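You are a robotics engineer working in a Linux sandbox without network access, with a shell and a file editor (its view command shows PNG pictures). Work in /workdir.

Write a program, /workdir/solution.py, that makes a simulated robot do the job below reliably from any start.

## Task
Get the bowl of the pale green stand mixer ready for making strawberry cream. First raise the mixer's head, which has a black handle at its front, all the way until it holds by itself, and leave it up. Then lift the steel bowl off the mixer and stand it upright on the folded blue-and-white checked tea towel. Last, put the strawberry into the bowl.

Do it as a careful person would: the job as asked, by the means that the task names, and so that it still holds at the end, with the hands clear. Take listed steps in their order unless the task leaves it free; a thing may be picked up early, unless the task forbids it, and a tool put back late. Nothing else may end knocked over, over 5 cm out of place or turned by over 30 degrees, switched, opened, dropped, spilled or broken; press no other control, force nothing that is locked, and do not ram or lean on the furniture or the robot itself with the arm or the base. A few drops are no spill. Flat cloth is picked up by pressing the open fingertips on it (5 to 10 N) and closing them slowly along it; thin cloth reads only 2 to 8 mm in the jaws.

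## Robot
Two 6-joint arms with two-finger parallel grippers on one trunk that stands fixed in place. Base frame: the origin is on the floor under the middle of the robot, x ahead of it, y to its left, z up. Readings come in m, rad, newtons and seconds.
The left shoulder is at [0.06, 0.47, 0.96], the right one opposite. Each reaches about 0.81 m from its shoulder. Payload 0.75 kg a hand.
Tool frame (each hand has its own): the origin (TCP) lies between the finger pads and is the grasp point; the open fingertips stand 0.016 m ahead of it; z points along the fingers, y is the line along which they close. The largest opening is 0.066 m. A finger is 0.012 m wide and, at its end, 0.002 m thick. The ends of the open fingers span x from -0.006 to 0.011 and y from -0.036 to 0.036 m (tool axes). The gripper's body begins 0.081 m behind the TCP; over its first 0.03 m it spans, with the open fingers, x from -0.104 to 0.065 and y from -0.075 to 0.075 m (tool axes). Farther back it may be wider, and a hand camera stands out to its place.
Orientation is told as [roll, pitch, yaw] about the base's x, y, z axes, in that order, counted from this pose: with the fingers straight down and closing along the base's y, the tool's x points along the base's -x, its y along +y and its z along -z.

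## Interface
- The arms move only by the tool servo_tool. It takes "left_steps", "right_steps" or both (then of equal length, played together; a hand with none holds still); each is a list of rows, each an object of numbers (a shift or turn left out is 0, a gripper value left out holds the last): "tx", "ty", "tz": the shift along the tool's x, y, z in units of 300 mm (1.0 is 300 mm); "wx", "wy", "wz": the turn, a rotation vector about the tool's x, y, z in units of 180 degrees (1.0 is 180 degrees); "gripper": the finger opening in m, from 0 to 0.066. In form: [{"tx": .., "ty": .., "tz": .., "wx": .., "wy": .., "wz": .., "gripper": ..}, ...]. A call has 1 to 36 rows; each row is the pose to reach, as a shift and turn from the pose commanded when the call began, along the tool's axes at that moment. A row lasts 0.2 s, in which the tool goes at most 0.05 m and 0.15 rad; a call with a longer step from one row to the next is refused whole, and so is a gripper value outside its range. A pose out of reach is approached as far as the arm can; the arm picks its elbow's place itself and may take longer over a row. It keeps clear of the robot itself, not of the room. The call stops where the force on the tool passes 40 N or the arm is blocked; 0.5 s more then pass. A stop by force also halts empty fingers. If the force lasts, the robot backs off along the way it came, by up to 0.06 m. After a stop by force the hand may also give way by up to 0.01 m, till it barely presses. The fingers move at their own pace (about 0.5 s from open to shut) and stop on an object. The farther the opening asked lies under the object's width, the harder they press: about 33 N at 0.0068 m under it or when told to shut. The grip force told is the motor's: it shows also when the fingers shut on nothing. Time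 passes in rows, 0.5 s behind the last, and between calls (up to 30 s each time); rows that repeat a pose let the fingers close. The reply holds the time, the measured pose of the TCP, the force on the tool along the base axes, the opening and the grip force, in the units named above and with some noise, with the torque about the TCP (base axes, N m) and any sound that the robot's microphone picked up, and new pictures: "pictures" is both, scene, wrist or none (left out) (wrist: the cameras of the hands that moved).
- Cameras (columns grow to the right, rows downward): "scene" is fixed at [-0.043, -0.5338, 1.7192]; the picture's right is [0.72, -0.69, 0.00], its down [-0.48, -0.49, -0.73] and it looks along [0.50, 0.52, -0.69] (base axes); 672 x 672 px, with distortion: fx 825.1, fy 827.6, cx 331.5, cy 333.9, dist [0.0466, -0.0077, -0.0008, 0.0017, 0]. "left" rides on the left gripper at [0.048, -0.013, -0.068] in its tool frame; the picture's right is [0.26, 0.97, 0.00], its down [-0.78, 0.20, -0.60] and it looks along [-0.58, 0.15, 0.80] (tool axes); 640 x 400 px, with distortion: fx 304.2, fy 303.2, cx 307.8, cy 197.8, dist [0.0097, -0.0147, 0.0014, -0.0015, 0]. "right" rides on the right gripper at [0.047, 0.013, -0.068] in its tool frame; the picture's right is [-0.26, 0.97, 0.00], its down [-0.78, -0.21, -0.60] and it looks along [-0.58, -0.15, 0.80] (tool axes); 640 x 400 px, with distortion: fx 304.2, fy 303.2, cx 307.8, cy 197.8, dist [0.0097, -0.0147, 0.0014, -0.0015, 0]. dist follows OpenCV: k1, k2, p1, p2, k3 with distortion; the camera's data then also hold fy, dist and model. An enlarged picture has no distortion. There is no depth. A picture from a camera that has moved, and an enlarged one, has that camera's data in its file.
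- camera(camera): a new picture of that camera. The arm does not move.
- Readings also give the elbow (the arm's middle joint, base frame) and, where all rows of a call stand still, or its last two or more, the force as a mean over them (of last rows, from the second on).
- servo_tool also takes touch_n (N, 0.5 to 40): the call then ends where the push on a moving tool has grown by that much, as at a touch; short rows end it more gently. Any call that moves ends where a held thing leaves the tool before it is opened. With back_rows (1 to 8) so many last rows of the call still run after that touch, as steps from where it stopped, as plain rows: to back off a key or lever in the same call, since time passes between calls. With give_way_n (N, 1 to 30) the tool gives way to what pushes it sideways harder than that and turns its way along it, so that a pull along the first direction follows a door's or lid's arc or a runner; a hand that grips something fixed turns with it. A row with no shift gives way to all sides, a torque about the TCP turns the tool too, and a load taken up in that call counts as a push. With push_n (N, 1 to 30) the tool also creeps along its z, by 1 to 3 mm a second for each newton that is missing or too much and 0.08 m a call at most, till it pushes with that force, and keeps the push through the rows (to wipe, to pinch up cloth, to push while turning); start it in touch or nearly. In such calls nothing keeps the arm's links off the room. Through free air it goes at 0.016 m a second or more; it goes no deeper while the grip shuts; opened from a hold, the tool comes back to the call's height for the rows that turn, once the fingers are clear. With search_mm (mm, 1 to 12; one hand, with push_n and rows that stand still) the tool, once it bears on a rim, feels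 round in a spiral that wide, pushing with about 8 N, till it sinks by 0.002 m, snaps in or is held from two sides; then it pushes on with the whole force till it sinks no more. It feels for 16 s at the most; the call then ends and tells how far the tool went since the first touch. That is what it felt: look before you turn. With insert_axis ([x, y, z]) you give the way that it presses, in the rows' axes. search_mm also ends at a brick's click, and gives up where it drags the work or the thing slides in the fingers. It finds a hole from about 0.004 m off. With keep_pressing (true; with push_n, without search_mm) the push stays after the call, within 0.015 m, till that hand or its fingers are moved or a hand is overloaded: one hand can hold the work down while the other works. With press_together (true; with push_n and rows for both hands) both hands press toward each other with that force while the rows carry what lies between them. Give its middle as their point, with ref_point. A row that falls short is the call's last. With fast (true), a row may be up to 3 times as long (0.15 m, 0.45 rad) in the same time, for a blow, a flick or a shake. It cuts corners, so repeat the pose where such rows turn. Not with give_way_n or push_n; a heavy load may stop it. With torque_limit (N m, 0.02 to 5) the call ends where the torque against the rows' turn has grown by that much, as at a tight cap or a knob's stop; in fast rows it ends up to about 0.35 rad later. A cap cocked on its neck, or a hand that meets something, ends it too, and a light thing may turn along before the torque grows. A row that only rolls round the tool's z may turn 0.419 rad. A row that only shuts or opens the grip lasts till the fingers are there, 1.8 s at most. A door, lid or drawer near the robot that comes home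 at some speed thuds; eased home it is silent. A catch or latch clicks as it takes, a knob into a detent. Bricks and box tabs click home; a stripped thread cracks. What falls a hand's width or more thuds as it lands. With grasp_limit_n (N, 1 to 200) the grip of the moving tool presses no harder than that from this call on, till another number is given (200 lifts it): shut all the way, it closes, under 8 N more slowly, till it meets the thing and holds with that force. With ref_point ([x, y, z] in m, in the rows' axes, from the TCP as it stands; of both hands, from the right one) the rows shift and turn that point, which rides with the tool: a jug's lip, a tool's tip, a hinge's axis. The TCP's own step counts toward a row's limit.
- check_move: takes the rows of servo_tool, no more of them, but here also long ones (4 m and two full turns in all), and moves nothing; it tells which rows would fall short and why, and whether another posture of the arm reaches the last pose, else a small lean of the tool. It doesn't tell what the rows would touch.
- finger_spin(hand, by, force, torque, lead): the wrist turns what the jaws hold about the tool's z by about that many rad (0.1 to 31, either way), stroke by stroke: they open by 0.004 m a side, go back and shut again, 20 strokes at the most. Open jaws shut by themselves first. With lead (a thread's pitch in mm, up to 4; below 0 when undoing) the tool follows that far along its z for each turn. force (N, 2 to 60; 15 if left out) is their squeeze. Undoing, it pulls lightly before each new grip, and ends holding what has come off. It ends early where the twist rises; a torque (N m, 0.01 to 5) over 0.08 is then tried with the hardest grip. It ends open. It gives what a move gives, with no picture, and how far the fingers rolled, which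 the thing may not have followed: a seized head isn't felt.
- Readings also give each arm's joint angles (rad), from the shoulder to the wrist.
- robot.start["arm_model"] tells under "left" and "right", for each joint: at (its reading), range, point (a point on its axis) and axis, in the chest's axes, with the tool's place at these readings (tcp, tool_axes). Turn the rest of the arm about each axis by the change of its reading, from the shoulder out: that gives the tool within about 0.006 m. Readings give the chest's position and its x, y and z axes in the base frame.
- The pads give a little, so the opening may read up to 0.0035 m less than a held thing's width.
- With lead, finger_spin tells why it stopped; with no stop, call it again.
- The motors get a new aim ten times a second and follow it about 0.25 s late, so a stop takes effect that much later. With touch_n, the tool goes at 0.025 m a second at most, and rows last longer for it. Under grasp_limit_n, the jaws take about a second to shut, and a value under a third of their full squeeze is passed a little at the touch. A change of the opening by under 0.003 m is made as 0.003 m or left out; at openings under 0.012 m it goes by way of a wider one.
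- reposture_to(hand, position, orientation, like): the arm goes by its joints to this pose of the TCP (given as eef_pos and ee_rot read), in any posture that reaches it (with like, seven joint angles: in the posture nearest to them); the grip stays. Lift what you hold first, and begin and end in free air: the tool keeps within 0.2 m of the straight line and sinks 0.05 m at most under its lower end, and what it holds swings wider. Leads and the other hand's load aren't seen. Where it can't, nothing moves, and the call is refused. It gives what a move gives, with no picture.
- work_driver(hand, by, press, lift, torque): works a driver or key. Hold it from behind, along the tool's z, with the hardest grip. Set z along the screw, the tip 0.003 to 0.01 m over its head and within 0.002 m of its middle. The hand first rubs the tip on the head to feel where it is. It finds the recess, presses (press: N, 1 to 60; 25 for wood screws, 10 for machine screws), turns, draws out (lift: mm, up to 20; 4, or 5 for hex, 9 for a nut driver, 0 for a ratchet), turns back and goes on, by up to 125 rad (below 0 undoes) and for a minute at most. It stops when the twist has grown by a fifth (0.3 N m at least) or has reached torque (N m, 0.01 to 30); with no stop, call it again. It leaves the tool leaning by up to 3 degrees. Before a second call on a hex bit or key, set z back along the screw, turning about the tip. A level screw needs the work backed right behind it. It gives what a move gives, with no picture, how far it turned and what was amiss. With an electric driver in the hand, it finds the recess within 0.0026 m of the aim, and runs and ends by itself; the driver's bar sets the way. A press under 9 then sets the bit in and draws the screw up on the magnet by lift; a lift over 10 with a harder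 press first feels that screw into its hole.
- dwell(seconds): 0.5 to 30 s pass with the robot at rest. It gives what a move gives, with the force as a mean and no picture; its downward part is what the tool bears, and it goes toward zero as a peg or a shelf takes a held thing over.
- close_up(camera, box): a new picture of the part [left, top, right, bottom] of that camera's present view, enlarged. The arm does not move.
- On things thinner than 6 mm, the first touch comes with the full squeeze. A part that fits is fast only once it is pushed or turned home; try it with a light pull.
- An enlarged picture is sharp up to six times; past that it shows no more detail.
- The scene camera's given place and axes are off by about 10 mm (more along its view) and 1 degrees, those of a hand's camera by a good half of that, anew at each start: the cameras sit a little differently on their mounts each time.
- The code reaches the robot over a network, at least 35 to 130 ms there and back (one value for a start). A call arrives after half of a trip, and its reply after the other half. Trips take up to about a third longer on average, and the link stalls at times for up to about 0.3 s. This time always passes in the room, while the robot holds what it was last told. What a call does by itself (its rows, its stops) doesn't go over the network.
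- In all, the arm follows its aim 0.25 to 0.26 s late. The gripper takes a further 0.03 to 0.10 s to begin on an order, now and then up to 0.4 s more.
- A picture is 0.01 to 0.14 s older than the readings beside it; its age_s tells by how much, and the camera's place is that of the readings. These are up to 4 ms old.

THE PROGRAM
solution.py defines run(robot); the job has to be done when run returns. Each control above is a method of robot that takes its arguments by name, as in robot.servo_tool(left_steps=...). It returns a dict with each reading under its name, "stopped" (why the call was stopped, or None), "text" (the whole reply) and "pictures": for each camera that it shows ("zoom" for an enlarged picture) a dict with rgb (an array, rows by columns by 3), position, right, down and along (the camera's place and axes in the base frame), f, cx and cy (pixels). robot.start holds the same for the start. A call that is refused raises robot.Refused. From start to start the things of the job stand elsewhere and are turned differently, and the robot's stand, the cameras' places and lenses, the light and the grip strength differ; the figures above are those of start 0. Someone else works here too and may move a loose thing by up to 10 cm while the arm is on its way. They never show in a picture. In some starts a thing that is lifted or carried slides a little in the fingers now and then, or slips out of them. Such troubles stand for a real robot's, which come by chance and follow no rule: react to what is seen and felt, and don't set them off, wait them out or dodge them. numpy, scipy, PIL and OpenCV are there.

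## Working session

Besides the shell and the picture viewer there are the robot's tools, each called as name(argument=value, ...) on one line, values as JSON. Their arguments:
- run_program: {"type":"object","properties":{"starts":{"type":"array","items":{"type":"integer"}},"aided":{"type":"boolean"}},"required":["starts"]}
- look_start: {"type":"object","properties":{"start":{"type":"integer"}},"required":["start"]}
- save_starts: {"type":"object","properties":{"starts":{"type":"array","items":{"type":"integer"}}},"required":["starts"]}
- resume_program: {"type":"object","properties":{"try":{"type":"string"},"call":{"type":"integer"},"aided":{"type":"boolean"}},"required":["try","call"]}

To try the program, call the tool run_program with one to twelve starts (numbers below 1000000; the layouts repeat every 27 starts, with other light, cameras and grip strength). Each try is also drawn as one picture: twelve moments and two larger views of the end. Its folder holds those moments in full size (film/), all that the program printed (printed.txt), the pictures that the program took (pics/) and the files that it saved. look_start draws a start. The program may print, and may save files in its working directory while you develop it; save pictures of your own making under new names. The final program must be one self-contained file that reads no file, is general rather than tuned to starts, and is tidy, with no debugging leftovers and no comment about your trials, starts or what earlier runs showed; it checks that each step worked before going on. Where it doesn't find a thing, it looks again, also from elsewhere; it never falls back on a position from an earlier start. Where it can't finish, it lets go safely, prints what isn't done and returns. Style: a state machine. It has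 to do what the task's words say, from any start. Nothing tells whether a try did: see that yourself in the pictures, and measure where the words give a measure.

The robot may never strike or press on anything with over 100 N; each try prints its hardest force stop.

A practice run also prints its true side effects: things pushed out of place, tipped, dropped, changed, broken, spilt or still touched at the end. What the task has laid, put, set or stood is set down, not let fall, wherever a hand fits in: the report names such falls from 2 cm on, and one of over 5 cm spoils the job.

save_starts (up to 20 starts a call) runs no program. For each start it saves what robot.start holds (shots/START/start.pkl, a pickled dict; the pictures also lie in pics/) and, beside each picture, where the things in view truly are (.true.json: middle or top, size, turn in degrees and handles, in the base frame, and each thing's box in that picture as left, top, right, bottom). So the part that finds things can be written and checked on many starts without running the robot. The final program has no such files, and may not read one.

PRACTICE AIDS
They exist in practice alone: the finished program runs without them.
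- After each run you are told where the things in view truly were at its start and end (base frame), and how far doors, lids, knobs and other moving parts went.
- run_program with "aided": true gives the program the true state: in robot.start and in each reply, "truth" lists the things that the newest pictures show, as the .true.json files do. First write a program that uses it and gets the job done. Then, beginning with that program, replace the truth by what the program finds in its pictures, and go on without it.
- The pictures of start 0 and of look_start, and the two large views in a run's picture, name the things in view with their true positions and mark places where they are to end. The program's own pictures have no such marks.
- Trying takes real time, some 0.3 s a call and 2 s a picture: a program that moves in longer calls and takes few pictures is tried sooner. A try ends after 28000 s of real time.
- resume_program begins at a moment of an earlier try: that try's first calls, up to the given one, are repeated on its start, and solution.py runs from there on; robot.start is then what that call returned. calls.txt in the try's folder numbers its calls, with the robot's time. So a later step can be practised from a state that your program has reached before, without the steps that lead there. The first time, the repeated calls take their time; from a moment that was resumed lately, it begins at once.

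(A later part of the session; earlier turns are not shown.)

```bash
cd /workdir/dev && cat f_plan.py
```

```text
# ---------------------------------------------------------------- planning

FULL_STRETCH = 0.598
LEVER = 0.06
FINGER_SPLAY, WALL_SLOPE = 5.5 * DEG, 3 * DEG
JOINT_COST = np.array([2, 2, 1.5, 0.7, 0.7, 0.4])


def between(a, b, pitch=0.012):
    """Poses on the straight way from a to b, without a."""
    step = gap(a, b)
    count = int(max(norm(step[:3]), 0.2 * norm(step[3:])) / pitch) + 1
    return [nudged(a, step * (k + 1) / count) for k in range(count)]


def along(tools, pitch=0.012):
    return [tools[0]] + [tool for a, b in zip(tools, tools[1:]) for tool in between(a, b, pitch)]


def backed(tool, distance):
    return shifted(tool, -distance * tool[:3, 2])


def overreach(arm, tool):
    """How far a pose lies beyond the arm's reach; negative within it."""
    return norm(backed(tool, HAND_LENGTH)[:3, 3] - arm.root[:3, 3]) - FULL_STRETCH


def within_reach(arm, tool):
    outward = unit(backed(tool, HAND_LENGTH)[:3, 3] - arm.root[:3, 3])
    return shifted(tool, -max(overreach(arm, tool), 0) * outward)


def travel(a, b):
    return np.abs(a - b) @ JOINT_COST


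def raising_direction(point):
    return unit(np.cross(point, [0, 1, 0]))


class HandleGrip:
    """A hold on the head's handle: on its bar from the front, or on its corner from the side."""

    def __init__(self, arm, side, first, last, flip):
        self.arm, self.side, self.first, self.last, self.flip = arm, side, first, last, flip
        self.point = np.array([0.299, 0.029 * side, 0.056] if side else [0.311, 0.008 * np.sign(arm.root[1, 3]), 0.056])

    def tool(self, angle, lever=0.0):
        """The hand's pose at that angle of the head; lever tips its fingers toward the way the handle goes."""
        head = about_y(-angle)
        point = head @ self.point
        slant = self.first + (self.last - self.first) * angle / HEAD_TRAVEL
        if self.side:
            axes = head @ tool_axes([-np.sin(slant), -self.side * np.cos(slant), 0], self.flip * UP)
        else:
            pointing = unit((point - self.arm.root[:3, 3]) * FLAT) * np.cos(slant) + UP * np.sin(slant)
            axes = tool_axes(pointing, self.flip * np.cross(pointing, [0, 1, 0]))
        return pose(point, turn(lever * np.cross(axes[:, 2], raising_direction(point))) @ axes)

    def arc(self, start, end, lever=0.0):
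        angles = np.linspace(start, end, int(abs(end - start) / (2.5 * DEG)) + 2)
        return [within_reach(self.arm, self.tool(angle, lever)) for angle in angles]


class RimGrip:
    """A pinch on the bowl's wall at a bearing, the hand tilted along the rim and its inner finger flat on the wall."""

    def __init__(self, arm, bearing, tilt, flip):
        self.arm, self.bearing, self.tilt, self.flip = arm, bearing, tilt, flip
        self.length = 0.048
        self.lean = 0.0

    def tool(self, bowl, back=0.0, lean=0.0):
        """The pose of the pinch, or one on the way to it: drawn back and leaning outward."""
        radial = heading(self.bearing)
        tangent = np.cross(UP, radial)
        upward = UP * np.cos(WALL_SLOPE + lean) + radial * np.sin(WALL_SLOPE + lean)
        normal = np.cross(tangent, upward)
        on_wall = upward * np.cos(self.tilt) + tangent * np.sin(self.tilt)
        pointing = -on_wall * np.cos(FINGER_SPLAY) - normal * np.sin(FINGER_SPLAY)
        crossing = BOWL_RADIUS * radial + tangent * (self.length - 0.008) * np.sin(self.tilt)
        tip = crossing - on_wall * (self.length - back)
        return bowl @ pose(tip - 0.016 * pointing, tool_axes(pointing, self.flip * normal))

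    def way_in(self, bowl):
        return [self.tool(bowl, self.length + above, share * self.lean)
                for above, share in ((0.07, 1), (0.02, 1), (-0.015, 0.5), (-self.length, 0))]


class Planner:
    def __init__(self, world, arms):
        self.world, self.arms = world, arms
        self.chance = np.random.default_rng(0)

    def hand_room(self, tool, opening=OPEN, world=None, **touching):
        """The hand's least distance from the things; the fingers may touch what is named as False."""
        world = world or self.world
        tips = placed(tool, fingers(opening).reshape(-1, 3))
        return min(world.clearance(placed(tool, HAND_BODY)).min(), world.clearance(tips, **touching).min())

    def room(self, arm, q, opening=OPEN, world=None, **touching):
        """The same for the whole arm, which also keeps off the other arm and the robot's stand."""
        tool, line = arm.parts(q)
        other = next(a for a in self.arms.values() if a is not arm)
        other_tool, other_line = other.parts(other.joints)
        mine = np.vstack([line, placed(tool, HAND_BODY[::7]), tool[:3, 3]])
        theirs = np.vstack([other_line, placed(other_tool, HAND_BODY[::7]), other_tool[:3, 3]])
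        apart = norm(mine[:, None] - theirs, axis=2).min() - 2 * LINK_RADIUS
        local = placed(inv(arm.root), mine[4:])
        off_stand = np.maximum(local[:, 0] - 0.13, local[:, 2] + 0.1).min()
        links = (world or self.world).clearance(line).min() - LINK_RADIUS
        return min(self.hand_room(tool, opening, world, **touching), links, apart, off_stand)

    def route(self, arm, goal, margin=0.04):
        """Joint angles that lead to the goal through free air, or None."""
        start = arm.joints
        ends = [(q, self.room(arm, q, arm.opening)) for q in (start, goal)]

        def free(a, b):
            steps = np.linspace(a, b, int(travel(a, b) / 0.12) + 3)[1:-1]
            for q in self.chance.permutation(steps):
                needed = min(margin, *[room - 0.004 + 0.03 * travel(q, end) for end, room in ends])
                if self.room(arm, q, arm.opening) < needed:
                    return False
            return True

        if free(start, goal):
            return [goal]
        stray = np.array([0.3, 0.35, 0.35, 0.4, 0.5, 0.4])
        ways = [[start + (goal - start) * share + self.chance.normal(size=6) * stray * self.chance.uniform(0.2, 1.5)
                 for share in shares] for shares in [(0.5,), (0.2,), (0.8,), (0.1, 0.9), (0, 1)] * 150]
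        ways = [way + [goal] for way in ways if (np.array(way) > JOINT_LOW).all() and (np.array(way) < JOINT_HIGH).all()]
        for way in sorted(ways, key=lambda way: sum(map(travel, [start] + way, way))):
            if all(self.room(arm, q, arm.opening) > margin for q in way[:-1]) and all(map(free, [start] + way, way)):
                return way
        return None

    def viewpoints(self, arm, target, distance, slopes=(35, 50, 65, 80), margin=0.07):
        """Joint angles from which the hand's camera has the target between the fingers, the nearest first."""
        ray = unit([0, -0.25, 1])
        sight = tool_axes(ray, np.array([0.0, 1, 0]))
        options = []
        for bearing, slope, roll in itertools.product(range(0, 360, 20), slopes, range(0, 360, 30)):
            outward = heading(bearing * DEG) * np.cos(slope * DEG) + UP * np.sin(slope * DEG)
            axes = tool_axes(-outward, heading(bearing * DEG + np.pi / 2)) @ about_z(roll * DEG) @ sight.T
            options += arm.postures(pose(target + distance * outward, axes) @ inv(arm.mount))
        for q in sorted(options, key=lambda q: travel(q, arm.joints) + 3 * max(0.4 - abs(q[4]), 0)):
            if self.room(arm, q) > margin:
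                yield q

    def handle_grip(self):
        """The best hold for raising the head from where it is, with the posture to start from."""
        worlds = [copy.copy(self.world) for _ in range(4)]
        for world, angle in zip(worlds, np.linspace(self.world.angle, HEAD_TRAVEL, 4)):
            world.set_head(angle)
        styles = [(0, first, last) for first in (-30, -15, 0) for last in range(-30, 25, 5) if last >= first]
        styles += [(side, slant, slant) for side in (1, -1) for slant in (0, 5, 10, 15, 20)]
        best = (-np.inf, None, None)
        for arm, (side, first, last), flip in itertools.product(self.arms.values(), styles, (1, -1)):
            grip = HandleGrip(arm, side, first * DEG, last * DEG, flip)
            tools = [grip.tool(world.angle) for world in worlds]
            beyond = max(overreach(arm, tool) for tool in tools)
            if beyond > 0.012 or (not side and max(abs(tool[1, 2]) for tool in tools) > 0.6):
                continue
            room = min(self.hand_room(tools[0], 0.04, handle=False),
                       *[self.hand_room(tool, 0.02, world, handle=False) for tool, world in zip(tools, worlds)])
            for q in arm.postures(backed(tools[0], 0.09)):
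                path = arm.trace(tools[:1] + grip.arc(self.world.angle, HEAD_TRAVEL), q)
                if path is not None:
                    score = (min(room, 0.012) - 0.15 * max(beyond + 0.08, 0) - 0.004 * abs(side)
                             - 0.0005 * (travel(arm.joints, q) + sum(map(travel, path, path[1:]))))
                    best = max(best, (score, grip, q), key=lambda option: option[0])
        return best[1:]



    def bowl_way(self, goal):
        """Poses of the bowl from where it is to a goal, low and round the mixer's column; and the room it has."""
        start = self.world.bowl
        height = max(min(start[2, 3], SEAT[2]) + 0.02, goal[2, 3] + 0.03)
        first, last = (shifted(bowl, UP * (height - bowl[2, 3])) for bowl in (start, goal))
        step = gap(first, last)
        body = np.vstack([BOWL[:60], BOWL_HANDLE])
        options = []
        for x, y in ((0.5, 0.5), (0.2, 0.8), (0, 0.9), (0.9, 0)):
            way = along([first, nudged(first, step * [x, y, 0, 0, 0, 0.5]), last], 0.03)
            room = min(self.world.clearance(placed(bowl, body), bowl=False, berry=False, level=False).min() for bowl in way)
            options.append((min(room, 0.025), way))
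        room, way = max(options, key=lambda option: option[0])
        return way, room

    def bowl_goals(self, grip, spot):
        """For each turn of the bowl, where a grip can stand it nearest to a spot, and how far short that is."""
        for yaw in np.arange(-90, 91, 15) * DEG:
            goal = pose(spot, about_z(azimuth(self.world.bowl[:3, 0]) + yaw))
            tool = grip.tool(goal)
            beyond = overreach(grip.arm, tool)
            short = max(beyond + 0.012, 0)
            yield shifted(goal, short * unit((grip.arm.root[:3, 3] - tool[:3, 3]) * FLAT)), short, beyond, yaw

    def rim_grip(self, spot, tilts):
        """The best pinch for taking the bowl to a spot: the grip, the posture to start from and the bowl's goal."""
        bowl, options = self.world.bowl, []
        for arm, bearing, tilt, flip in itertools.product(self.arms.values(), range(0, 360, 15), tilts, (1, -1)):
            grip = RimGrip(arm, bearing * DEG, tilt * DEG, flip)
            tool = grip.tool(bowl)
            if abs(bearing - 90) > 35 and overreach(arm, tool) < -0.015 and arm.postures(tool):
                room = self.hand_room(tool, 0.036, bowl=False)
                for goal, short, beyond, yaw in self.bowl_goals(grip, spot) if room > 0.012 else ():
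                    cost = short + 0.15 * max(beyond + 0.07, 0) + 0.02 * grip.tilt ** 2 + 0.003 * abs(yaw) - min(room, 0.025)
                    options.append((cost, grip, goal))
        best, entries = (np.inf, None, None, None), {}
        for cost, grip, goal in sorted(options, key=lambda option: option[0]):
            if cost - 0.04 > best[0]:
                break
            if grip not in entries:
                entries[grip] = self.rim_entry(grip)
            room, starts = entries[grip]
            if room < 0.006 or cost - min(room, 0.015) - 0.025 > best[0]:
                continue
            way, bowl_room = self.bowl_way(goal)
            tools = grip.way_in(bowl) + [grip.tool(place) for place in way + [goal]]
            for q in starts:
                path = grip.arm.trace([within_reach(grip.arm, tool) for tool in tools], q)
                if path is not None and min(self.room(grip.arm, p, 0.01, self.world.with_bowl(shifted(bowl, UP))) for p in path[4::3]) > 0.012:
                    total = cost - min(room, 0.015) - bowl_room + 0.001 * (travel(grip.arm.joints, q) + sum(map(travel, path, path[1:])))
                    best = min(best, (total, grip, q, goal), key=lambda option: option[0])
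        return best[1:]

    def rim_entry(self, grip):
        """Sets the lean with which the hand best gets to its pinch; gives the room on that way and postures to start from."""
        options = []
        for grip.lean in np.array([0, 15, 30]) * DEG:
            way = along(grip.way_in(self.world.bowl), 0.025)
            room = min(self.hand_room(tool, 0.036, bowl=False) for tool in way)
            options.append((min(room, 0.02) - 0.006 * grip.lean, room, grip.lean))
        _, room, grip.lean = max(options)
        return room, grip.arm.postures(grip.way_in(self.world.bowl)[0])
```

```bash
cd /workdir/dev && cat g_job.py; echo ------; cat z_dev.py; echo -----; cat x5.py; echo ----; cat util.py
```

```text
# ---------------------------------------------------------------- the job


class Job:
    """A state machine: each state is a method that gives the next state."""

    def __init__(self, robot):
        self.robot = robot
        self.estimate, self.world = Estimate(), World()
        self.arms = {side: Arm(robot, side, self.estimate) for side in ("left", "right")}
        self.planner = Planner(self.world, self.arms)
        self.scene = None

    # Looking

    def picture(self, name):
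        reply = self.robot.camera(camera=name)
        return reply["pictures"][name]

    def view(self, name, picture=None):
        """A view through a camera, and that camera's pose as a function of the estimate."""
        picture = picture or self.picture(name)
        given = camera_pose(picture)
        occluders = [points for side, arm in self.arms.items() if side != name for points in arm.silhouettes()]
        if name == "scene":
            def camera(estimate):
                return estimate.base @ estimate.with_error(name, given)
        else:
            arm = self.arms[name]
            reading, root = arm.reading, pose(arm.shoulder)
            mount = inv(root @ linkage(reading)[2]) @ given
            occluders += list(placed(arm.tool, fingers(arm.opening, FINGER_WEDGE)))

            def camera(estimate):
                return estimate.base @ root @ linkage(reading + estimate[name])[2] @ estimate.with_error(name, mount)
        return View(picture, camera(self.estimate), occluders), camera

    def calibrate_camera(self, arm, picture):
        """Finds how a hand's camera sits on its mount from where it sees the fingers."""
        wedges = [Solid(points) for points in fingers(arm.opening, FINGER_WEDGE)]

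        def outlines(view):
            rows = np.vstack([wedge.outline(view.eye, 0.002) for wedge in wedges])
            return {"fingers": ("any", rows[rows[:, 0, 2] > -0.03])}

        fit, after = self.estimate.fit(View(picture, arm.mount), lambda estimate: estimate.with_error(arm.side, arm.mount),
                                       outlines, (0.0005, 0.002))
        arm.calibrated = fit.holds("fingers", 40, 0.75)
        if arm.calibrated:
            self.estimate.adopt(after)

    def look(self, name, things=None, picture=None):
        """Takes a picture and corrects the estimate by the known things in it; gives the view and if that worked."""
        picture = picture or self.picture(name)
        if name != "scene":
            if not self.arms[name].calibrated:
                self.calibrate_camera(self.arms[name], picture)
            self.estimate.loosen(name, 0.1)
        view, camera = self.view(name, picture)
        outlines = self.world.outlines(*(things or ("head", "handle", "rim", "foot")))
        fit, after = self.estimate.fit(view, camera, outlines, (0.001, 0.002 if name == "scene" else 0.004))
        self.last_fit = fit
        if not fit.holds(None, 25, 0.55):
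            return view, False
        self.estimate.adopt(after)
        return fit.view, True

    def locate_mixer(self, name, picture=None):
        picture = picture or self.picture(name)
        self.estimate.guess_mixer(pose())
        view, camera = self.view(name, picture)

        def tried(guess):
            self.estimate.guess_mixer(guess)
            return self.estimate.fit(view, camera, self.world.outlines("head", "handle", "rim", "foot"), (0.001, 0.002))

        def support(option):
            fit = option[0]
            return sum(fit.found.values()) * (fit.holds("head", 40, 0.6) and fit.holds("rim", 15, 0.65))

        best = max(map(tried, mixer_guesses(view, self.world)), key=support, default=None)
        if not best or not support(best):
            self.estimate.guess_mixer(pose())
            return False
        fit, after = tried(inv(best[1].base))
        self.estimate.adopt(after)
        self.world.towel, self.world.berry = find_towel(fit.view, self.world), find_berry(fit.view, self.world)
        return True

    def head_angle(self, view):
        """The head's angle as a view shows it, or None."""
        options = []
        for angle in np.arange(0, 55, 10) * DEG:
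            trial = copy.copy(self.world)
            trial.set_head(angle)
            fit = Fit(view, trial.outlines("head", "handle"), np.diag([0.002, 0.002, 0.002, 0.01, 0.06, 0.01]), np.zeros(3))
            if fit.holds("head", 25, 0.5):
                options.append((fit.found["head"] / (fit.tried["head"] + 20), angle + fit.x[4]))
        return max(options)[1] if options else None

    # Moving

    def settle(self, arm, goal, tolerance=0.003, **options):
        """Takes up what the soft joints have fallen short of a goal."""
        for _ in range(3):
            if norm(gap(arm.tool, arm.tool_at(goal)) * np.repeat([1, 0.1], 3)) < tolerance:
                return
            arm.play([goal], **options)

    def go(self, arm, goal, margin=0.04):
        """Goes to a posture through free air."""
        for _ in range(3):
            way = self.planner.route(arm, goal, margin)
            if way is None:
                raise Trouble(f"the {arm.side} arm has no free way")
            if arm.play(way) and np.abs(arm.joints - goal).max() < 0.15:
                return
        raise Trouble(f"the {arm.side} arm does not get through")

    def slide(self, arm, tools, pace=0.5, tolerance=0.003, **options):
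        """Follows a run of poses that begins about where the hand is."""
        tools = [within_reach(arm, tool) for tool in along(tools)]
        for _ in range(8):
            path = arm.trace(tools, arm.joints)
            if path is None:
                raise Trouble(f"the {arm.side} arm cannot follow its way")
            if arm.play(path[1:] or path, pace, **options):
                return self.settle(arm, path[-1], tolerance, **options)
            if arm.joints[2] > arm.straight:
                break
            tools = tools[np.argmin([norm(gap(arm.tool, tool)[:3]) for tool in tools]):]
        raise Trouble(f"the {arm.side} arm was stopped")

    def inspect(self, arm, target, distance, tries=3, **options):
        """Gives views of a target from one place after another."""
        eyes = []
        for q in self.planner.viewpoints(arm, target, distance, **options):
            eye = (arm.tool_at(q) @ arm.mount)[:3, 3]
            if all(norm(eye - other) > 0.4 * distance for other in eyes) and self.planner.route(arm, q):
                self.go(arm, q)
                yield self.look(arm.side)
                eyes.append(eye)
                if len(eyes) == tries:
                    return

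    def get_bearings(self, arm, target):
        """Shows the mixer to a hand's camera, so that this arm knows where it is."""
        if not any(seen for _, seen in self.inspect(arm, target, 0.3, margin=0.09)):
            raise Trouble(f"the {arm.side} hand's camera does not make out the mixer")

    # States

    def find_mixer(self):
        for side, arm in self.arms.items():
            self.calibrate_camera(arm, self.robot.start["pictures"][side])
        if self.locate_mixer("scene", self.robot.start["pictures"]["scene"]):
            return self.grasp_handle
        raise Trouble("the mixer was not found")

    def grasp_handle(self):
        grip, _ = self.planner.handle_grip()
        if grip is None:
            raise Trouble("no hand reaches the head's handle")
        self.get_bearings(grip.arm, placed(self.world.head_pose, [0.27, 0, 0]))
        grip, start = self.planner.handle_grip()
        if grip is None:
            raise Trouble("no hand reaches the head's handle")
        self.hold, arm, angle = grip, grip.arm, self.world.angle
        self.go(arm, start)
        self.look(arm.side)
        self.slide(arm, [backed(grip.tool(angle), distance) for distance in (0.09, 0.045)])
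        self.look(arm.side)
        arm.grip(0.04)
        self.slide(arm, [backed(grip.tool(angle), distance) for distance in (0.045, 0.03)])
        self.slide(arm, [backed(grip.tool(angle), distance) for distance in (0.03, 0)], pace=0.3)
        arm.grip(0.0)
        if not 0.004 < arm.opening < 0.018:
            raise Trouble("the fingers missed the handle")
        return self.raise_head

    def push_handle(self, angle, step, lever=0.0):
        """Carries the held handle on by a step, the arm bearing against it along its arc only."""
        grip, arm = self.hold, self.hold.arm
        grip.point = about_y(angle) @ arm.tool[:3, 3]
        path = arm.trace(grip.arc(angle, angle + step, lever), arm.joints)
        if path is None:
            return
        arm.direct_load(raising_direction(arm.tool[:3, 3]), 0.062)
        arm.sag[2] -= 0.0002 * max(arm.stretching_force - 5, 0)
        if not arm.play(path[1:], 0.25, loaded=True, hold_tip=True):
            arm.load *= 0.4

    def raise_head(self):
        """Where the shoulder is too weak for the head, the wrist levers it up and the shoulder follows unloaded."""
        arm = self.hold.arm
        zero = azimuth(arm.tool[[0, 2], 3]) - self.world.angle
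        angle, step, stalls, levering = self.world.angle, 2 * DEG, 0, bool(self.hold.side)
        for _ in range(80):
            if levering:
                self.push_handle(angle, 0, -LEVER)
                step = np.clip(HEAD_TRAVEL + DEG - angle, 1.5 * DEG, 4.6 * DEG)
            self.push_handle(angle, step, LEVER * levering)
            angle, before = azimuth(arm.tool[[0, 2], 3]) - zero, angle
            print('angle', angle / DEG)
            stalls = stalls + 1 if angle - before < (0.5 if levering else 0.2) * DEG else 0
            near_top = angle > HEAD_TRAVEL - 2 * DEG
            if stalls > (1 - levering if near_top else 14) or angle > HEAD_TRAVEL + (0.3 if levering else 1.5) * DEG or arm.opening < 0.003:
                break
            levering = bool(self.hold.side) or (angle < HEAD_TRAVEL / 2 and (levering or stalls > 7))
            step = np.clip(1.2 * (angle - before), 1.2 * DEG, 5 * DEG if angle < HEAD_TRAVEL - 12 * DEG else 2 * DEG)
        self.world.set_head(np.clip(angle, 0, HEAD_TRAVEL))
        return self.release_handle

    def release_handle(self):
        arm = self.hold.arm
        arm.unload()
        arm.grip(0.024)
        self.hold.point = about_y(self.world.angle) @ arm.tool[:3, 3]
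        tool = self.hold.tool(self.world.angle)
        self.slide(arm, [tool, backed(tool, 0.04), shifted(backed(tool, 0.09), 0.02 * UP)], 0.3, 0.02, hold_tip=True)
        arm.grip(OPEN)
        return self.check_head

    def check_head(self):
        view, _ = self.view("scene")
        angle = self.head_angle(view)
        print('seen angle', angle and angle / DEG)
        return None

    def perform(self, state):
        return state()

    def run(self, state):
        while state:
            state = self.perform(state)


def run(robot):
    job = Job(robot)
    job.run(job.find_mixer)
------


# ================= dev only
import pickle, base64, time as _time, traceback
np.set_printoptions(suppress=True, linewidth=220)
RESUME = None
import builtins
def print(*a):
    with open('log.txt', 'a') as f: builtins.print(*a, file=f)
class Spy:
    def __init__(s, robot): s.r = robot; s.start = robot.start; s.Refused = robot.Refused; s.n = 0; s.truth = {}; s.note(robot.start); s.job = None
    def note(s, r):
        for t in r.get('truth') or []: s.truth[t['name']] = t
    def __getattr__(s, name):
        def call(**kw):
            r = getattr(s.r, name)(**kw); s.n += 1; s.note(r); s.last = r
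            if name == 'servo_tool':
                k = 'left' if 'left_steps' in kw else 'right'
                ex = [l.replace('the force on the tool passed its limit at 40 N (the readings are from after the stop)', 'FORCE').replace('; the commanded pose is now the measured one', '').replace(' (left hand)', '').replace(' (right hand)', '')[:150] for l in r['text'].split('\n') if l and not l.startswith(('t:', 'left_', 'right_', 'chest', 'right joints', 'left joints', 'stops so'))]
                s.line = f"   #{s.n} t={r['t']:.0f} {k[0]} rows={len(kw[k+'_steps'])} F={r[k+'_wrist_force']} w={r[k+'_width']} g={r[k+'_grasp_force']}" + (f' {ex}' if ex else '')
            return r
        return call
_command = Arm.command
def command(self, rows, **o):
    r = _command(self, rows, **o); print(self.robot.line, 'p', (self.tool[:3, 3]*1e3).round().astype(int), 'q', self.joints.round(2)); return r
def torques(arm, r):
    q = arm.reading; T = linkage(q)[2]
    J = np.column_stack([gap(T, linkage(q + d)[2]) for d in np.eye(6)*1e-5])*1e5
    return -J.T @ np.r_[r[arm.side + '_wrist_force'], r[arm.side + '_moment']]
_follow = Arm.follow
VERBOSE = False
def follow(self, aims, pace):
    ok = _follow(self, aims, pace)
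    if VERBOSE: print('      lead', ((self.aim - self.reading)*1e3).round().astype(int))
    return ok
Arm.follow = follow
Arm.command = command
class DevJob(Job):
    def true_mixer(s):
        T = s.robot.truth
        if 'stand mixer head' not in T: return None
        H = T['stand mixer head']; return pose(H['pivot'], about_z(azimuth(np.cross(UP, H['axis']))))
    def draw(s, picture, view, outl, tag=''):
        im = (255*(picture['rgb'][..., ::-1]/255.)**.75).astype(np.uint8).copy()
        im[view.hidden > 0] = im[view.hidden > 0]*0.85+[30, 0, 0]
        for name, (cue, rows) in outl.items():
            if len(rows):
                for p in view.project(rows[view.shows(rows[:, 0]), 0]): cv2.circle(im, tuple((p*8).astype(int)), 9, {'green': (0, 0, 255), 'dark': (0, 255, 255), 'any': (0, 255, 0), 'blue': (255, 0, 255)}[cue], -1, cv2.LINE_AA, 3)
        cv2.putText(im, f'{s.robot.n} {tag}', (4, 16), 0, 0.6, (0, 255, 255), 2); cv2.imwrite(f'fit_{s.robot.n:03d}.jpg', im)
    def picture(s, name):
        s.pic = Job.picture(s, name); return s.pic
    def look(s, name, things=None, picture=None):
        before = {k: a.tool for k, a in s.arms.items()}
        view, ok = Job.look(s, name, things, picture); f = s.last_fit; M = s.true_mixer()
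        d = gap(before[name], s.arms[name].tool) if name != 'scene' else f.x
        print(f'  look#{s.robot.n}', name, ok, ' '.join(f'{k}:{f.found[k]}/{f.tried[k]}' for k in f.found), 'shift', (d[:3]*1e3).round(1), np.degrees(d[3:]).round(1), '|z|', norm(f.z).round(1), '' if M is None else 'mixer err '+str((gap(M, inv(s.estimate.base))*1e3).round()[[0, 1, 2, 5]]))
        s.draw(picture or s.pic, f.view, f.outlines(f.view), name); return view, ok
    def dump(s, name):
        D = dict(est={k: getattr(s.estimate, k) for k in ('x', 'cover', 'mixer', 'base')}, world=(s.world.angle, s.world.bowl, s.world.towel, s.world.berry), truth=s.robot.truth, n=s.robot.n,
                 arms={k: {n: v for n, v in a.__dict__.items() if n not in ('robot', 'estimate')} for k, a in s.arms.items()},
                 job={k: v for k, v in s.__dict__.items() if isinstance(v, (int, float, str, bool, list, dict, set, np.ndarray)) and k not in ('arms', 'pic')})
        if isinstance(getattr(s, 'hold', None), (RimGrip, HandleGrip)): D['hold'] = (type(s.hold).__name__, s.hold.arm.side, {k: v for k, v in s.hold.__dict__.items() if k != 'arm'})
        pickle.dump(D, open(f'state_{s.robot.n:03d}_{name}.pkl', 'wb'))
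    def perform(s, state):
        T = s.robot.truth
        print(f'== {state.__name__} call {s.robot.n} cpu {_time.process_time():.0f}', {k.split()[-1]: v['now'] if k.endswith('head') else v['centre'] + [v.get('tilt')] for k, v in T.items() if k.split()[-1] in ('head', 'bowl', 'strawberry')} if T else ''); s.dump(state.__name__)
        try: return state()
        except Trouble as e: print('   TROUBLE', e); raise
def restore(spy):
    D = pickle.loads(base64.b64decode(RESUME)); s = object.__new__(DevJob); s.robot = spy; s.estimate = Estimate(); s.estimate.__dict__.update(D['est']); s.world = World(); s.__dict__.update(D['job'])
    s.world.set_head(D['world'][0]); s.world.set_bowl(D['world'][1]); s.world.towel, s.world.berry = D['world'][2:]; s.arms = {}; spy.truth = {**D['truth'], **spy.truth}; spy.n = D['n']
    for k, v in D['arms'].items(): a = s.arms[k] = object.__new__(Arm); a.__dict__.update(v); a.robot, a.estimate = spy, s.estimate
    if 'hold' in D: s.hold = object.__new__(globals()[D['hold'][0]]); s.hold.__dict__.update(D['hold'][2]); s.hold.arm = s.arms[D['hold'][1]]
    for a in s.arms.values():
        if not hasattr(a, 'straight'): a.straight = STRAIGHT_ELBOW; a.sag = a.sag - droop(a.reading)
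    [a.read(spy.start) for a in s.arms.values()]; s.planner = Planner(s.world, s.arms); return s
def run(robot):
    spy = Spy(robot); job = restore(spy) if RESUME else DevJob(spy)
    try: job.run(getattr(job, FIRST) if RESUME else job.find_mixer)
    except Exception: print(traceback.format_exc())
    job.dump('end')
-----
def tb(self, tag=''):
    b = self.robot.truth['mixer bowl']; M = self.true_mixer(); print('* bowl', tag, (placed(inv(M), b['centre'])*1e3).round(), 'tilt', b.get('tilt'), 'yaw', b.get('yaw'), 'load', (self.hold.arm.load*1e3).round())
def grasp_bowl(self):
    spot = self.world.towel[:3, 3] + UP * (TOWEL_HEIGHT + BOWL_HEIGHT)
    arm = self.arms['right']; grip = RimGrip(arm, 35*DEG, -50*DEG, 1)
    goal = min(self.planner.bowl_goals(grip, spot), key=lambda o: o[2])[0]
    room, starts = self.planner.rim_entry(grip); start = max(starts, key=lambda q: q[4])
    print('grip', room, grip.lean/DEG, goal[:3, 3], spot, azimuth(goal[:3, 0])/DEG)
    self.hold = grip; self.goal = goal
    self.go(arm, start)
    self.look(arm.side)
    way = grip.way_in(self.world.bowl)
    self.slide(arm, way[:2])
    self.look(arm.side, ("rim",))
    arm.grip(0.036)
    self.slide(arm, way[1:], pace=0.4); tb(self, 'in')
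    arm.grip(0.0); tb(self, 'gripped')
    return self.lift_bowl
def lift_bowl(self):
    grip, arm = self.hold, self.hold.arm
    arm.straight = STRAIGHT_ELBOW_LADEN
    way, _ = self.planner.bowl_way(self.goal)
    for k in range(4):
        self.slide(arm, [grip.tool(way[0])], pace=0.3, tolerance=1, loaded=True); tb(self, 'lifted')
    self.world.set_bowl(way[0]); self.draw(self.picture(arm.side), self.view(arm.side, self.pic)[0], self.world.outlines('rim', 'foot')(self.view(arm.side, self.pic)[0]))
    for k in range(2): self.robot.dwell(seconds=3); tb(self, 'dwell')
    for a in range(0, len(way) - 1, 3):
        self.slide(arm, [grip.tool(b) for b in way[a:a + 4]], pace=0.4, tolerance=1, loaded=True); tb(self, 'carried')
    self.picture('scene')
DevJob.grasp_bowl = grasp_bowl; DevJob.lift_bowl = lift_bowl; VERBOSE = True
----
import json,pickle,glob,sys,time
for f in ('a_base.py','b_shapes.py','c_view.py','d_arm.py','e_world.py','f_plan.py','g_job.py'): exec(compile(open('/workdir/dev/'+f).read(),f,'exec'))
np.set_printoptions(suppress=True,linewidth=200)
def pic(png):
    d=json.load(open(png[:-3]+'json')); d['rgb']=cv2.imread(png)[...,::-1].copy(); return d
def truth_of(s):
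    T={x['name']:x for x in json.load(open(f'/workdir/shots/{s if s<40 else s%27}/pics/000_scene.true.json'))['things']}
    return T,pose(T['stand mixer head']['pivot'],about_z(np.radians(T['mixer bowl']['yaw']-90)))
def overlay(d,view,outl,extra=None):
    im=(255*(d['rgb'][...,::-1]/255.)**.75).astype(np.uint8).copy()
    im[view.hidden>0]=im[view.hidden>0]*0.7+[60,0,0]
    for name,(cue,rows) in outl.items():
        if len(rows):
            for p in view.project(rows[view.shows(rows[:,0]),0]): cv2.circle(im,tuple((p*8).astype(int)),9,{'green':(0,0,255),'dark':(0,255,255),'any':(0,255,0),'blue':(255,0,255),'red':(255,255,0)}[cue],-1,cv2.LINE_AA,3)
    if extra: cv2.putText(im,extra,(4,16),0,0.5,(0,255,255))
    return im
def sheet(ims,cols,w,out='/tmp/a.png'):
    ims=[cv2.resize(i,(w,int(i.shape[0]*w/i.shape[1])),interpolation=cv2.INTER_AREA) for i in ims]; h=max(i.shape[0] for i in ims)
    M=np.zeros((h*((len(ims)+cols-1)//cols),w*cols,3),np.uint8)
    for k,i in enumerate(ims): M[h*(k//cols):h*(k//cols)+i.shape[0],w*(k%cols):w*(k%cols+1)]=i
    cv2.imwrite(out,M)
class Fake:
    class Refused(Exception): pass
    def __init__(s,n): s.start=pickle.load(open(f'/workdir/shots/{n}/start.pkl','rb'))
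def load(run, state):
    D = pickle.load(open(sorted(glob.glob(f'/workdir/runs/{run}/state_*{state}.pkl'))[-1], 'rb')); s = object.__new__(Job); s.estimate = Estimate(); s.estimate.__dict__.update(D['est']); s.world = World(); s.__dict__.update(D['job'])
    s.world.set_head(D['world'][0]); s.world.set_bowl(D['world'][1]); s.world.towel, s.world.berry = D['world'][2:]; s.arms = {}; s.truth = D['truth']
    for k, v in D['arms'].items(): a = s.arms[k] = object.__new__(Arm); a.__dict__.update(v); a.estimate = s.estimate; a.straight = STRAIGHT_ELBOW
    if 'hold' in D: s.hold = object.__new__(globals()[D['hold'][0]]); s.hold.__dict__.update(D['hold'][2]); s.hold.arm = s.arms[D['hold'][1]]
    s.planner = Planner(s.world, s.arms); return s
```

View /workdir/start0/pics/000_scene.png

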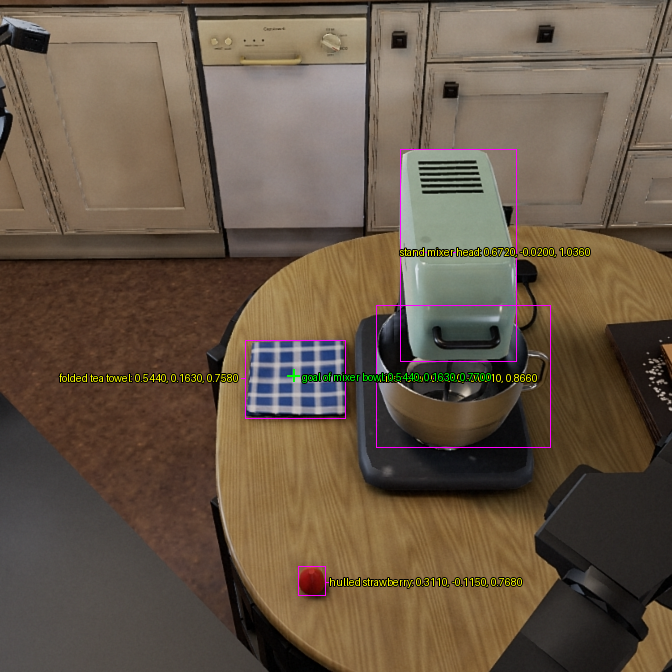

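```bash
cd /workdir && cat show.sh s2.sh v.sh mont.py; ls runs | tail -30; ls runs/026*; cat runs/026*/log.txt | head -80; cat runs/026*/printed.txt | head -20
```

```text
#!/bin/bash
cut -c1-${2:-200} /workdir/runs/$1/log.txt
#!/bin/bash
/workdir/show.sh $1 ${2:-170} | sed -E "s/\['stopped in row ([0-9]+): FORCE'\]/STOP\1/" | paste -sd' ' | sed -E 's/ +(#|==|look#|TROUBLE|\*)/\n\1/g; s/ +/ /g; s/([0-9]\.[0-9]{3})[0-9]{5,}/\1/g'
#!/bin/bash
# v.sh [run] cols width: montage of fits + last film frame
cd /workdir; r=${1:-$(ls runs | tail -1)}; rm -f /tmp/a.png; python mont.py /tmp/a.png ${2:-3} ${3:-500} $(ls runs/$r/fit* 2>/dev/null | tail -${4:-7}) runs/$r/film/11* $(ls runs/$r/pics/*scene.png 2>/dev/null| tail -1)
import sys
from PIL import Image, ImageDraw
# usage: mont.py out cols width files...
out,cols,w=sys.argv[1],int(sys.argv[2]),int(sys.argv[3]); fs=sys.argv[4:]
ims=[Image.open(f).convert('RGB') for f in fs]
ims=[im.resize((w,int(im.height*w/im.width)),Image.LANCZOS) for im in ims]
h=max(im.height for im in ims); rows=(len(ims)+cols-1)//cols
M=Image.new('RGB',(w*cols,h*rows))
for i,(im,f) in enumerate(zip(ims,fs)):
    ImageDraw.Draw(im).text((4,4),f.replace('runs/','').replace('pics/',''),fill=(255,255,0)); M.paste(im,(w*(i%cols),h*(i//cols)))
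M.save(out)
010_start1
011_start1
011_start11
012_start11
013_start1
013_start11
014_start1
015_start1
016_start1
017_start1
018_start14
018_start15
018_start28
018_start3
018_start4
018_start7
019_start1
020_start1
021_start1
022_start0
022_start15
022_start6
022_start7
023_start15
024_start15
025_start1
025_start15
025_start3
025_start6
026_start15
calls.txt
film
film.png
fit_041.jpg
fit_043.jpg
fit_052.jpg
log.txt
pics
printed.txt
solution.py
state_039_grasp_bowl.pkl
state_047_lift_bowl.pkl
state_063_end.pkl
== grasp_bowl call 39 cpu 0 {'head': 47.4, 'bowl': [0.664, -0.126, 0.866, 0], 'strawberry': [0.486, 0.025, 0.768, 0]}
grip 0.013614713346566634 0.0 [ 0.09891258 -0.2195627  -0.066     ] [ 0.08745269 -0.2192836  -0.066     ] 14.999999999999998
   #40 t=99 r rows=23 F=[2.3, 2.2, 5.3] w=0.0659 g=0.0 p [345 -18  17] q [ 0.72  0.32  1.64 -0.96  0.68 -1.64]
      lead [ -4  17   7   9   6 -17]
  look#41 right True head:0/0 handle:0/0 rim:42/50 foot:10/20 shift [-1.   2.3  2.9] [ 0.3  0.7 -0.6] |z| 1.3 mixer err [-3. 12. -8. 12.]
   #42 t=101 r rows=4 F=[-15.1, -9.3, 1.3] w=0.0659 g=0.1 p [320  10 -19] q [ 0.65  0.44  1.56 -0.98  0.6  -1.67]
      lead [ -5  15 -11  19   1 -30]
  look#43 right False rim:16/25 shift [0. 0. 0.] [0. 0. 0.] |z| 0.5 mixer err [-3. 12. -8. 12.]
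   #44 t=102 r rows=3 F=[-12.9, -7.0, 0.2] w=0.0359 g=0.1 p [320  11 -19] q [ 0.65  0.44  1.56 -0.98  0.59 -1.68]
   #45 t=104 r rows=5 F=[-17.0, -8.9, 3.5] w=0.0362 g=0.0 p [288  52 -58] q [ 0.58  0.62  1.39 -0.96  0.54 -1.72]
      lead [ -4  16   1  11  -4 -15]
   #46 t=105 r rows=1 F=[5.0, 5.3, 5.3] w=0.0362 g=0.5 p [289  52 -64] q [ 0.58  0.62  1.4  -0.96  0.52 -1.71]
      lead [-1 14 17 -2  7 -2]
* bowl in [ 207.   18. -116.] tilt 1 yaw -45.0 load [0. 0. 0. 0. 0. 0.]
   #47 t=106 r rows=3 F=[1.2, 1.4, 5.6] w=0.0046 g=32.7 p [291  55 -67] q [ 0.57  0.63  1.4  -0.98  0.52 -1.72]
* bowl gripped [ 213.    5. -113.] tilt 6 yaw -34.0 load [0. 0. 0. 0. 0. 0.]
== lift_bowl call 47 cpu 2 {'head': 47.4, 'bowl': [0.649, -0.122, 0.869, 6], 'strawberry': [0.486, 0.025, 0.768, 0]}
   #48 t=108 r rows=5 F=[0.2, -2.1, -14.3] w=0.0049 g=33.5 p [294  54 -62] q [ 0.58  0.62  1.39 -0.91  0.57 -1.8 ]
      lead [  4 -50  -8   9   8   9]
* bowl lifted [ 218.    5. -114.] tilt 3 yaw -34.0 load [  2. -25.  -9.   4.  -9.  17.]
   #49 t=109 r rows=3 F=[3.2, 0.7, -15.0] w=0.0062 g=33.1 p [291  52 -45] q [ 0.58  0.59  1.38 -0.91  0.56 -1.78]
      lead [  4 -56 -13  11  -2  16]
* bowl lifted [ 220.    5. -106.] tilt 7 yaw -31.0 load [  3. -26. -14.   6.  -9.  17.]
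   #50 t=110 r rows=1 F=[7.0, 3.5, -13.8] w=0.0062 g=33.2 p [289  51 -42] q [ 0.58  0.59  1.38 -0.92  0.56 -1.77]
      lead [  3 -54 -11   8  -3  16]
* bowl lifted [ 218.    6. -103.] tilt 7 yaw -31.0 load [  3. -26. -14.   9. -10.  18.]
   #51 t=111 r rows=1 F=[-1.1, -1.5, -16.2] w=0.0062 g=33.2 p [289  50 -43] q [ 0.58  0.59  1.38 -0.9   0.56 -1.78]
      lead [  1 -54  -9   7  -1  12]
* bowl lifted [ 218.    4. -103.] tilt 7 yaw -31.0 load [  3. -26. -14.   3. -10.  19.]
* bowl dwell [ 216.    4. -100.] tilt 7 yaw -31.0 load [  3. -26. -14.   3. -10.  19.]
* bowl dwell [216.   4. -97.] tilt 7 yaw -31.0 load [  3. -26. -14.   3. -10.  19.]
   #55 t=122 r rows=17 F=[6.8, 4.8, -14.1] w=0.0065 g=32.5 p [284 -28 -37] q [ 0.73  0.55  1.44 -0.97  0.62 -1.66]
      lead [  5 -55  -7  10   7  11]
* bowl carried [215. -76. -98.] tilt 8 yaw -28.0 load [  3. -26.  -8.   5.  -9.  19.]
   #56 t=125 r rows=11 F=[3.2, 3.9, -16.2] w=0.0065 g=33.0 p [ 284 -109  -41] q [ 0.89  0.54  1.46 -1.01  0.7  -1.57]
      lead [  1 -53 -10  13  -1  18]
* bowl carried [ 219. -161. -104.] tilt 8 yaw -25.0 load [ -0. -24. -11.  14. -18.  19.]
   #57 t=133 r rows=36 F=[-13.5, -15.5, -9.6] w=0.0065 g=32.5 p [ 237 -140  -24] q [ 0.92  0.66  1.2  -0.86  0.74 -1.77]
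   #58 t=136 r rows=11 F=[-12.2, -14.4, -1.7] w=0.0065 g=33.3 p [ 227 -141  -50] q [ 0.92  0.73  1.15 -0.87  0.73 -1.77]
      lead [-4 -8 -6 18 -9 15]
* bowl carried [ 168. -197. -113.] tilt 9 yaw -20.0 load [  0. -27. -23.  20. -15.  17.]
   #59 t=144 r rows=36 F=[-13.1, -14.9, -7.3] w=0.0065 g=33.0 p [ 195 -144  -29] q [ 0.91  0.82  0.93 -0.75  0.78 -1.93]
   #60 t=152 r rows=36 F=[-23.7, -27.8, -7.1] w=0.0065 g=33.1 p [ 172 -147  -32] q [ 0.9   0.94  0.71 -0.67  0.83 -2.06]
   #61 t=155 r rows=17 F=[5.1, 5.4, -0.1] w=0.0065 g=32.8 ['stopped in row 12: FORCE'] p [ 168 -147  -38] q [ 0.9   0.97  0.65 -0.64  0.85 -2.11]
      lead [0 0 0 0 0 0]
   #62 t=156 r rows=2 F=[-7.7, -9.4, -1.3] w=0.0065 g=32.4 p [ 167 -149  -39] q [ 0.9   0.98  0.65 -0.64  0.84 -2.08]
      lead [ 2  1 -1 -1 -9 19]
* bowl carried [ 110. -211. -100.] tilt 8 yaw -16.0 load [  0. -17. -18.   1. -16.  21.]
```

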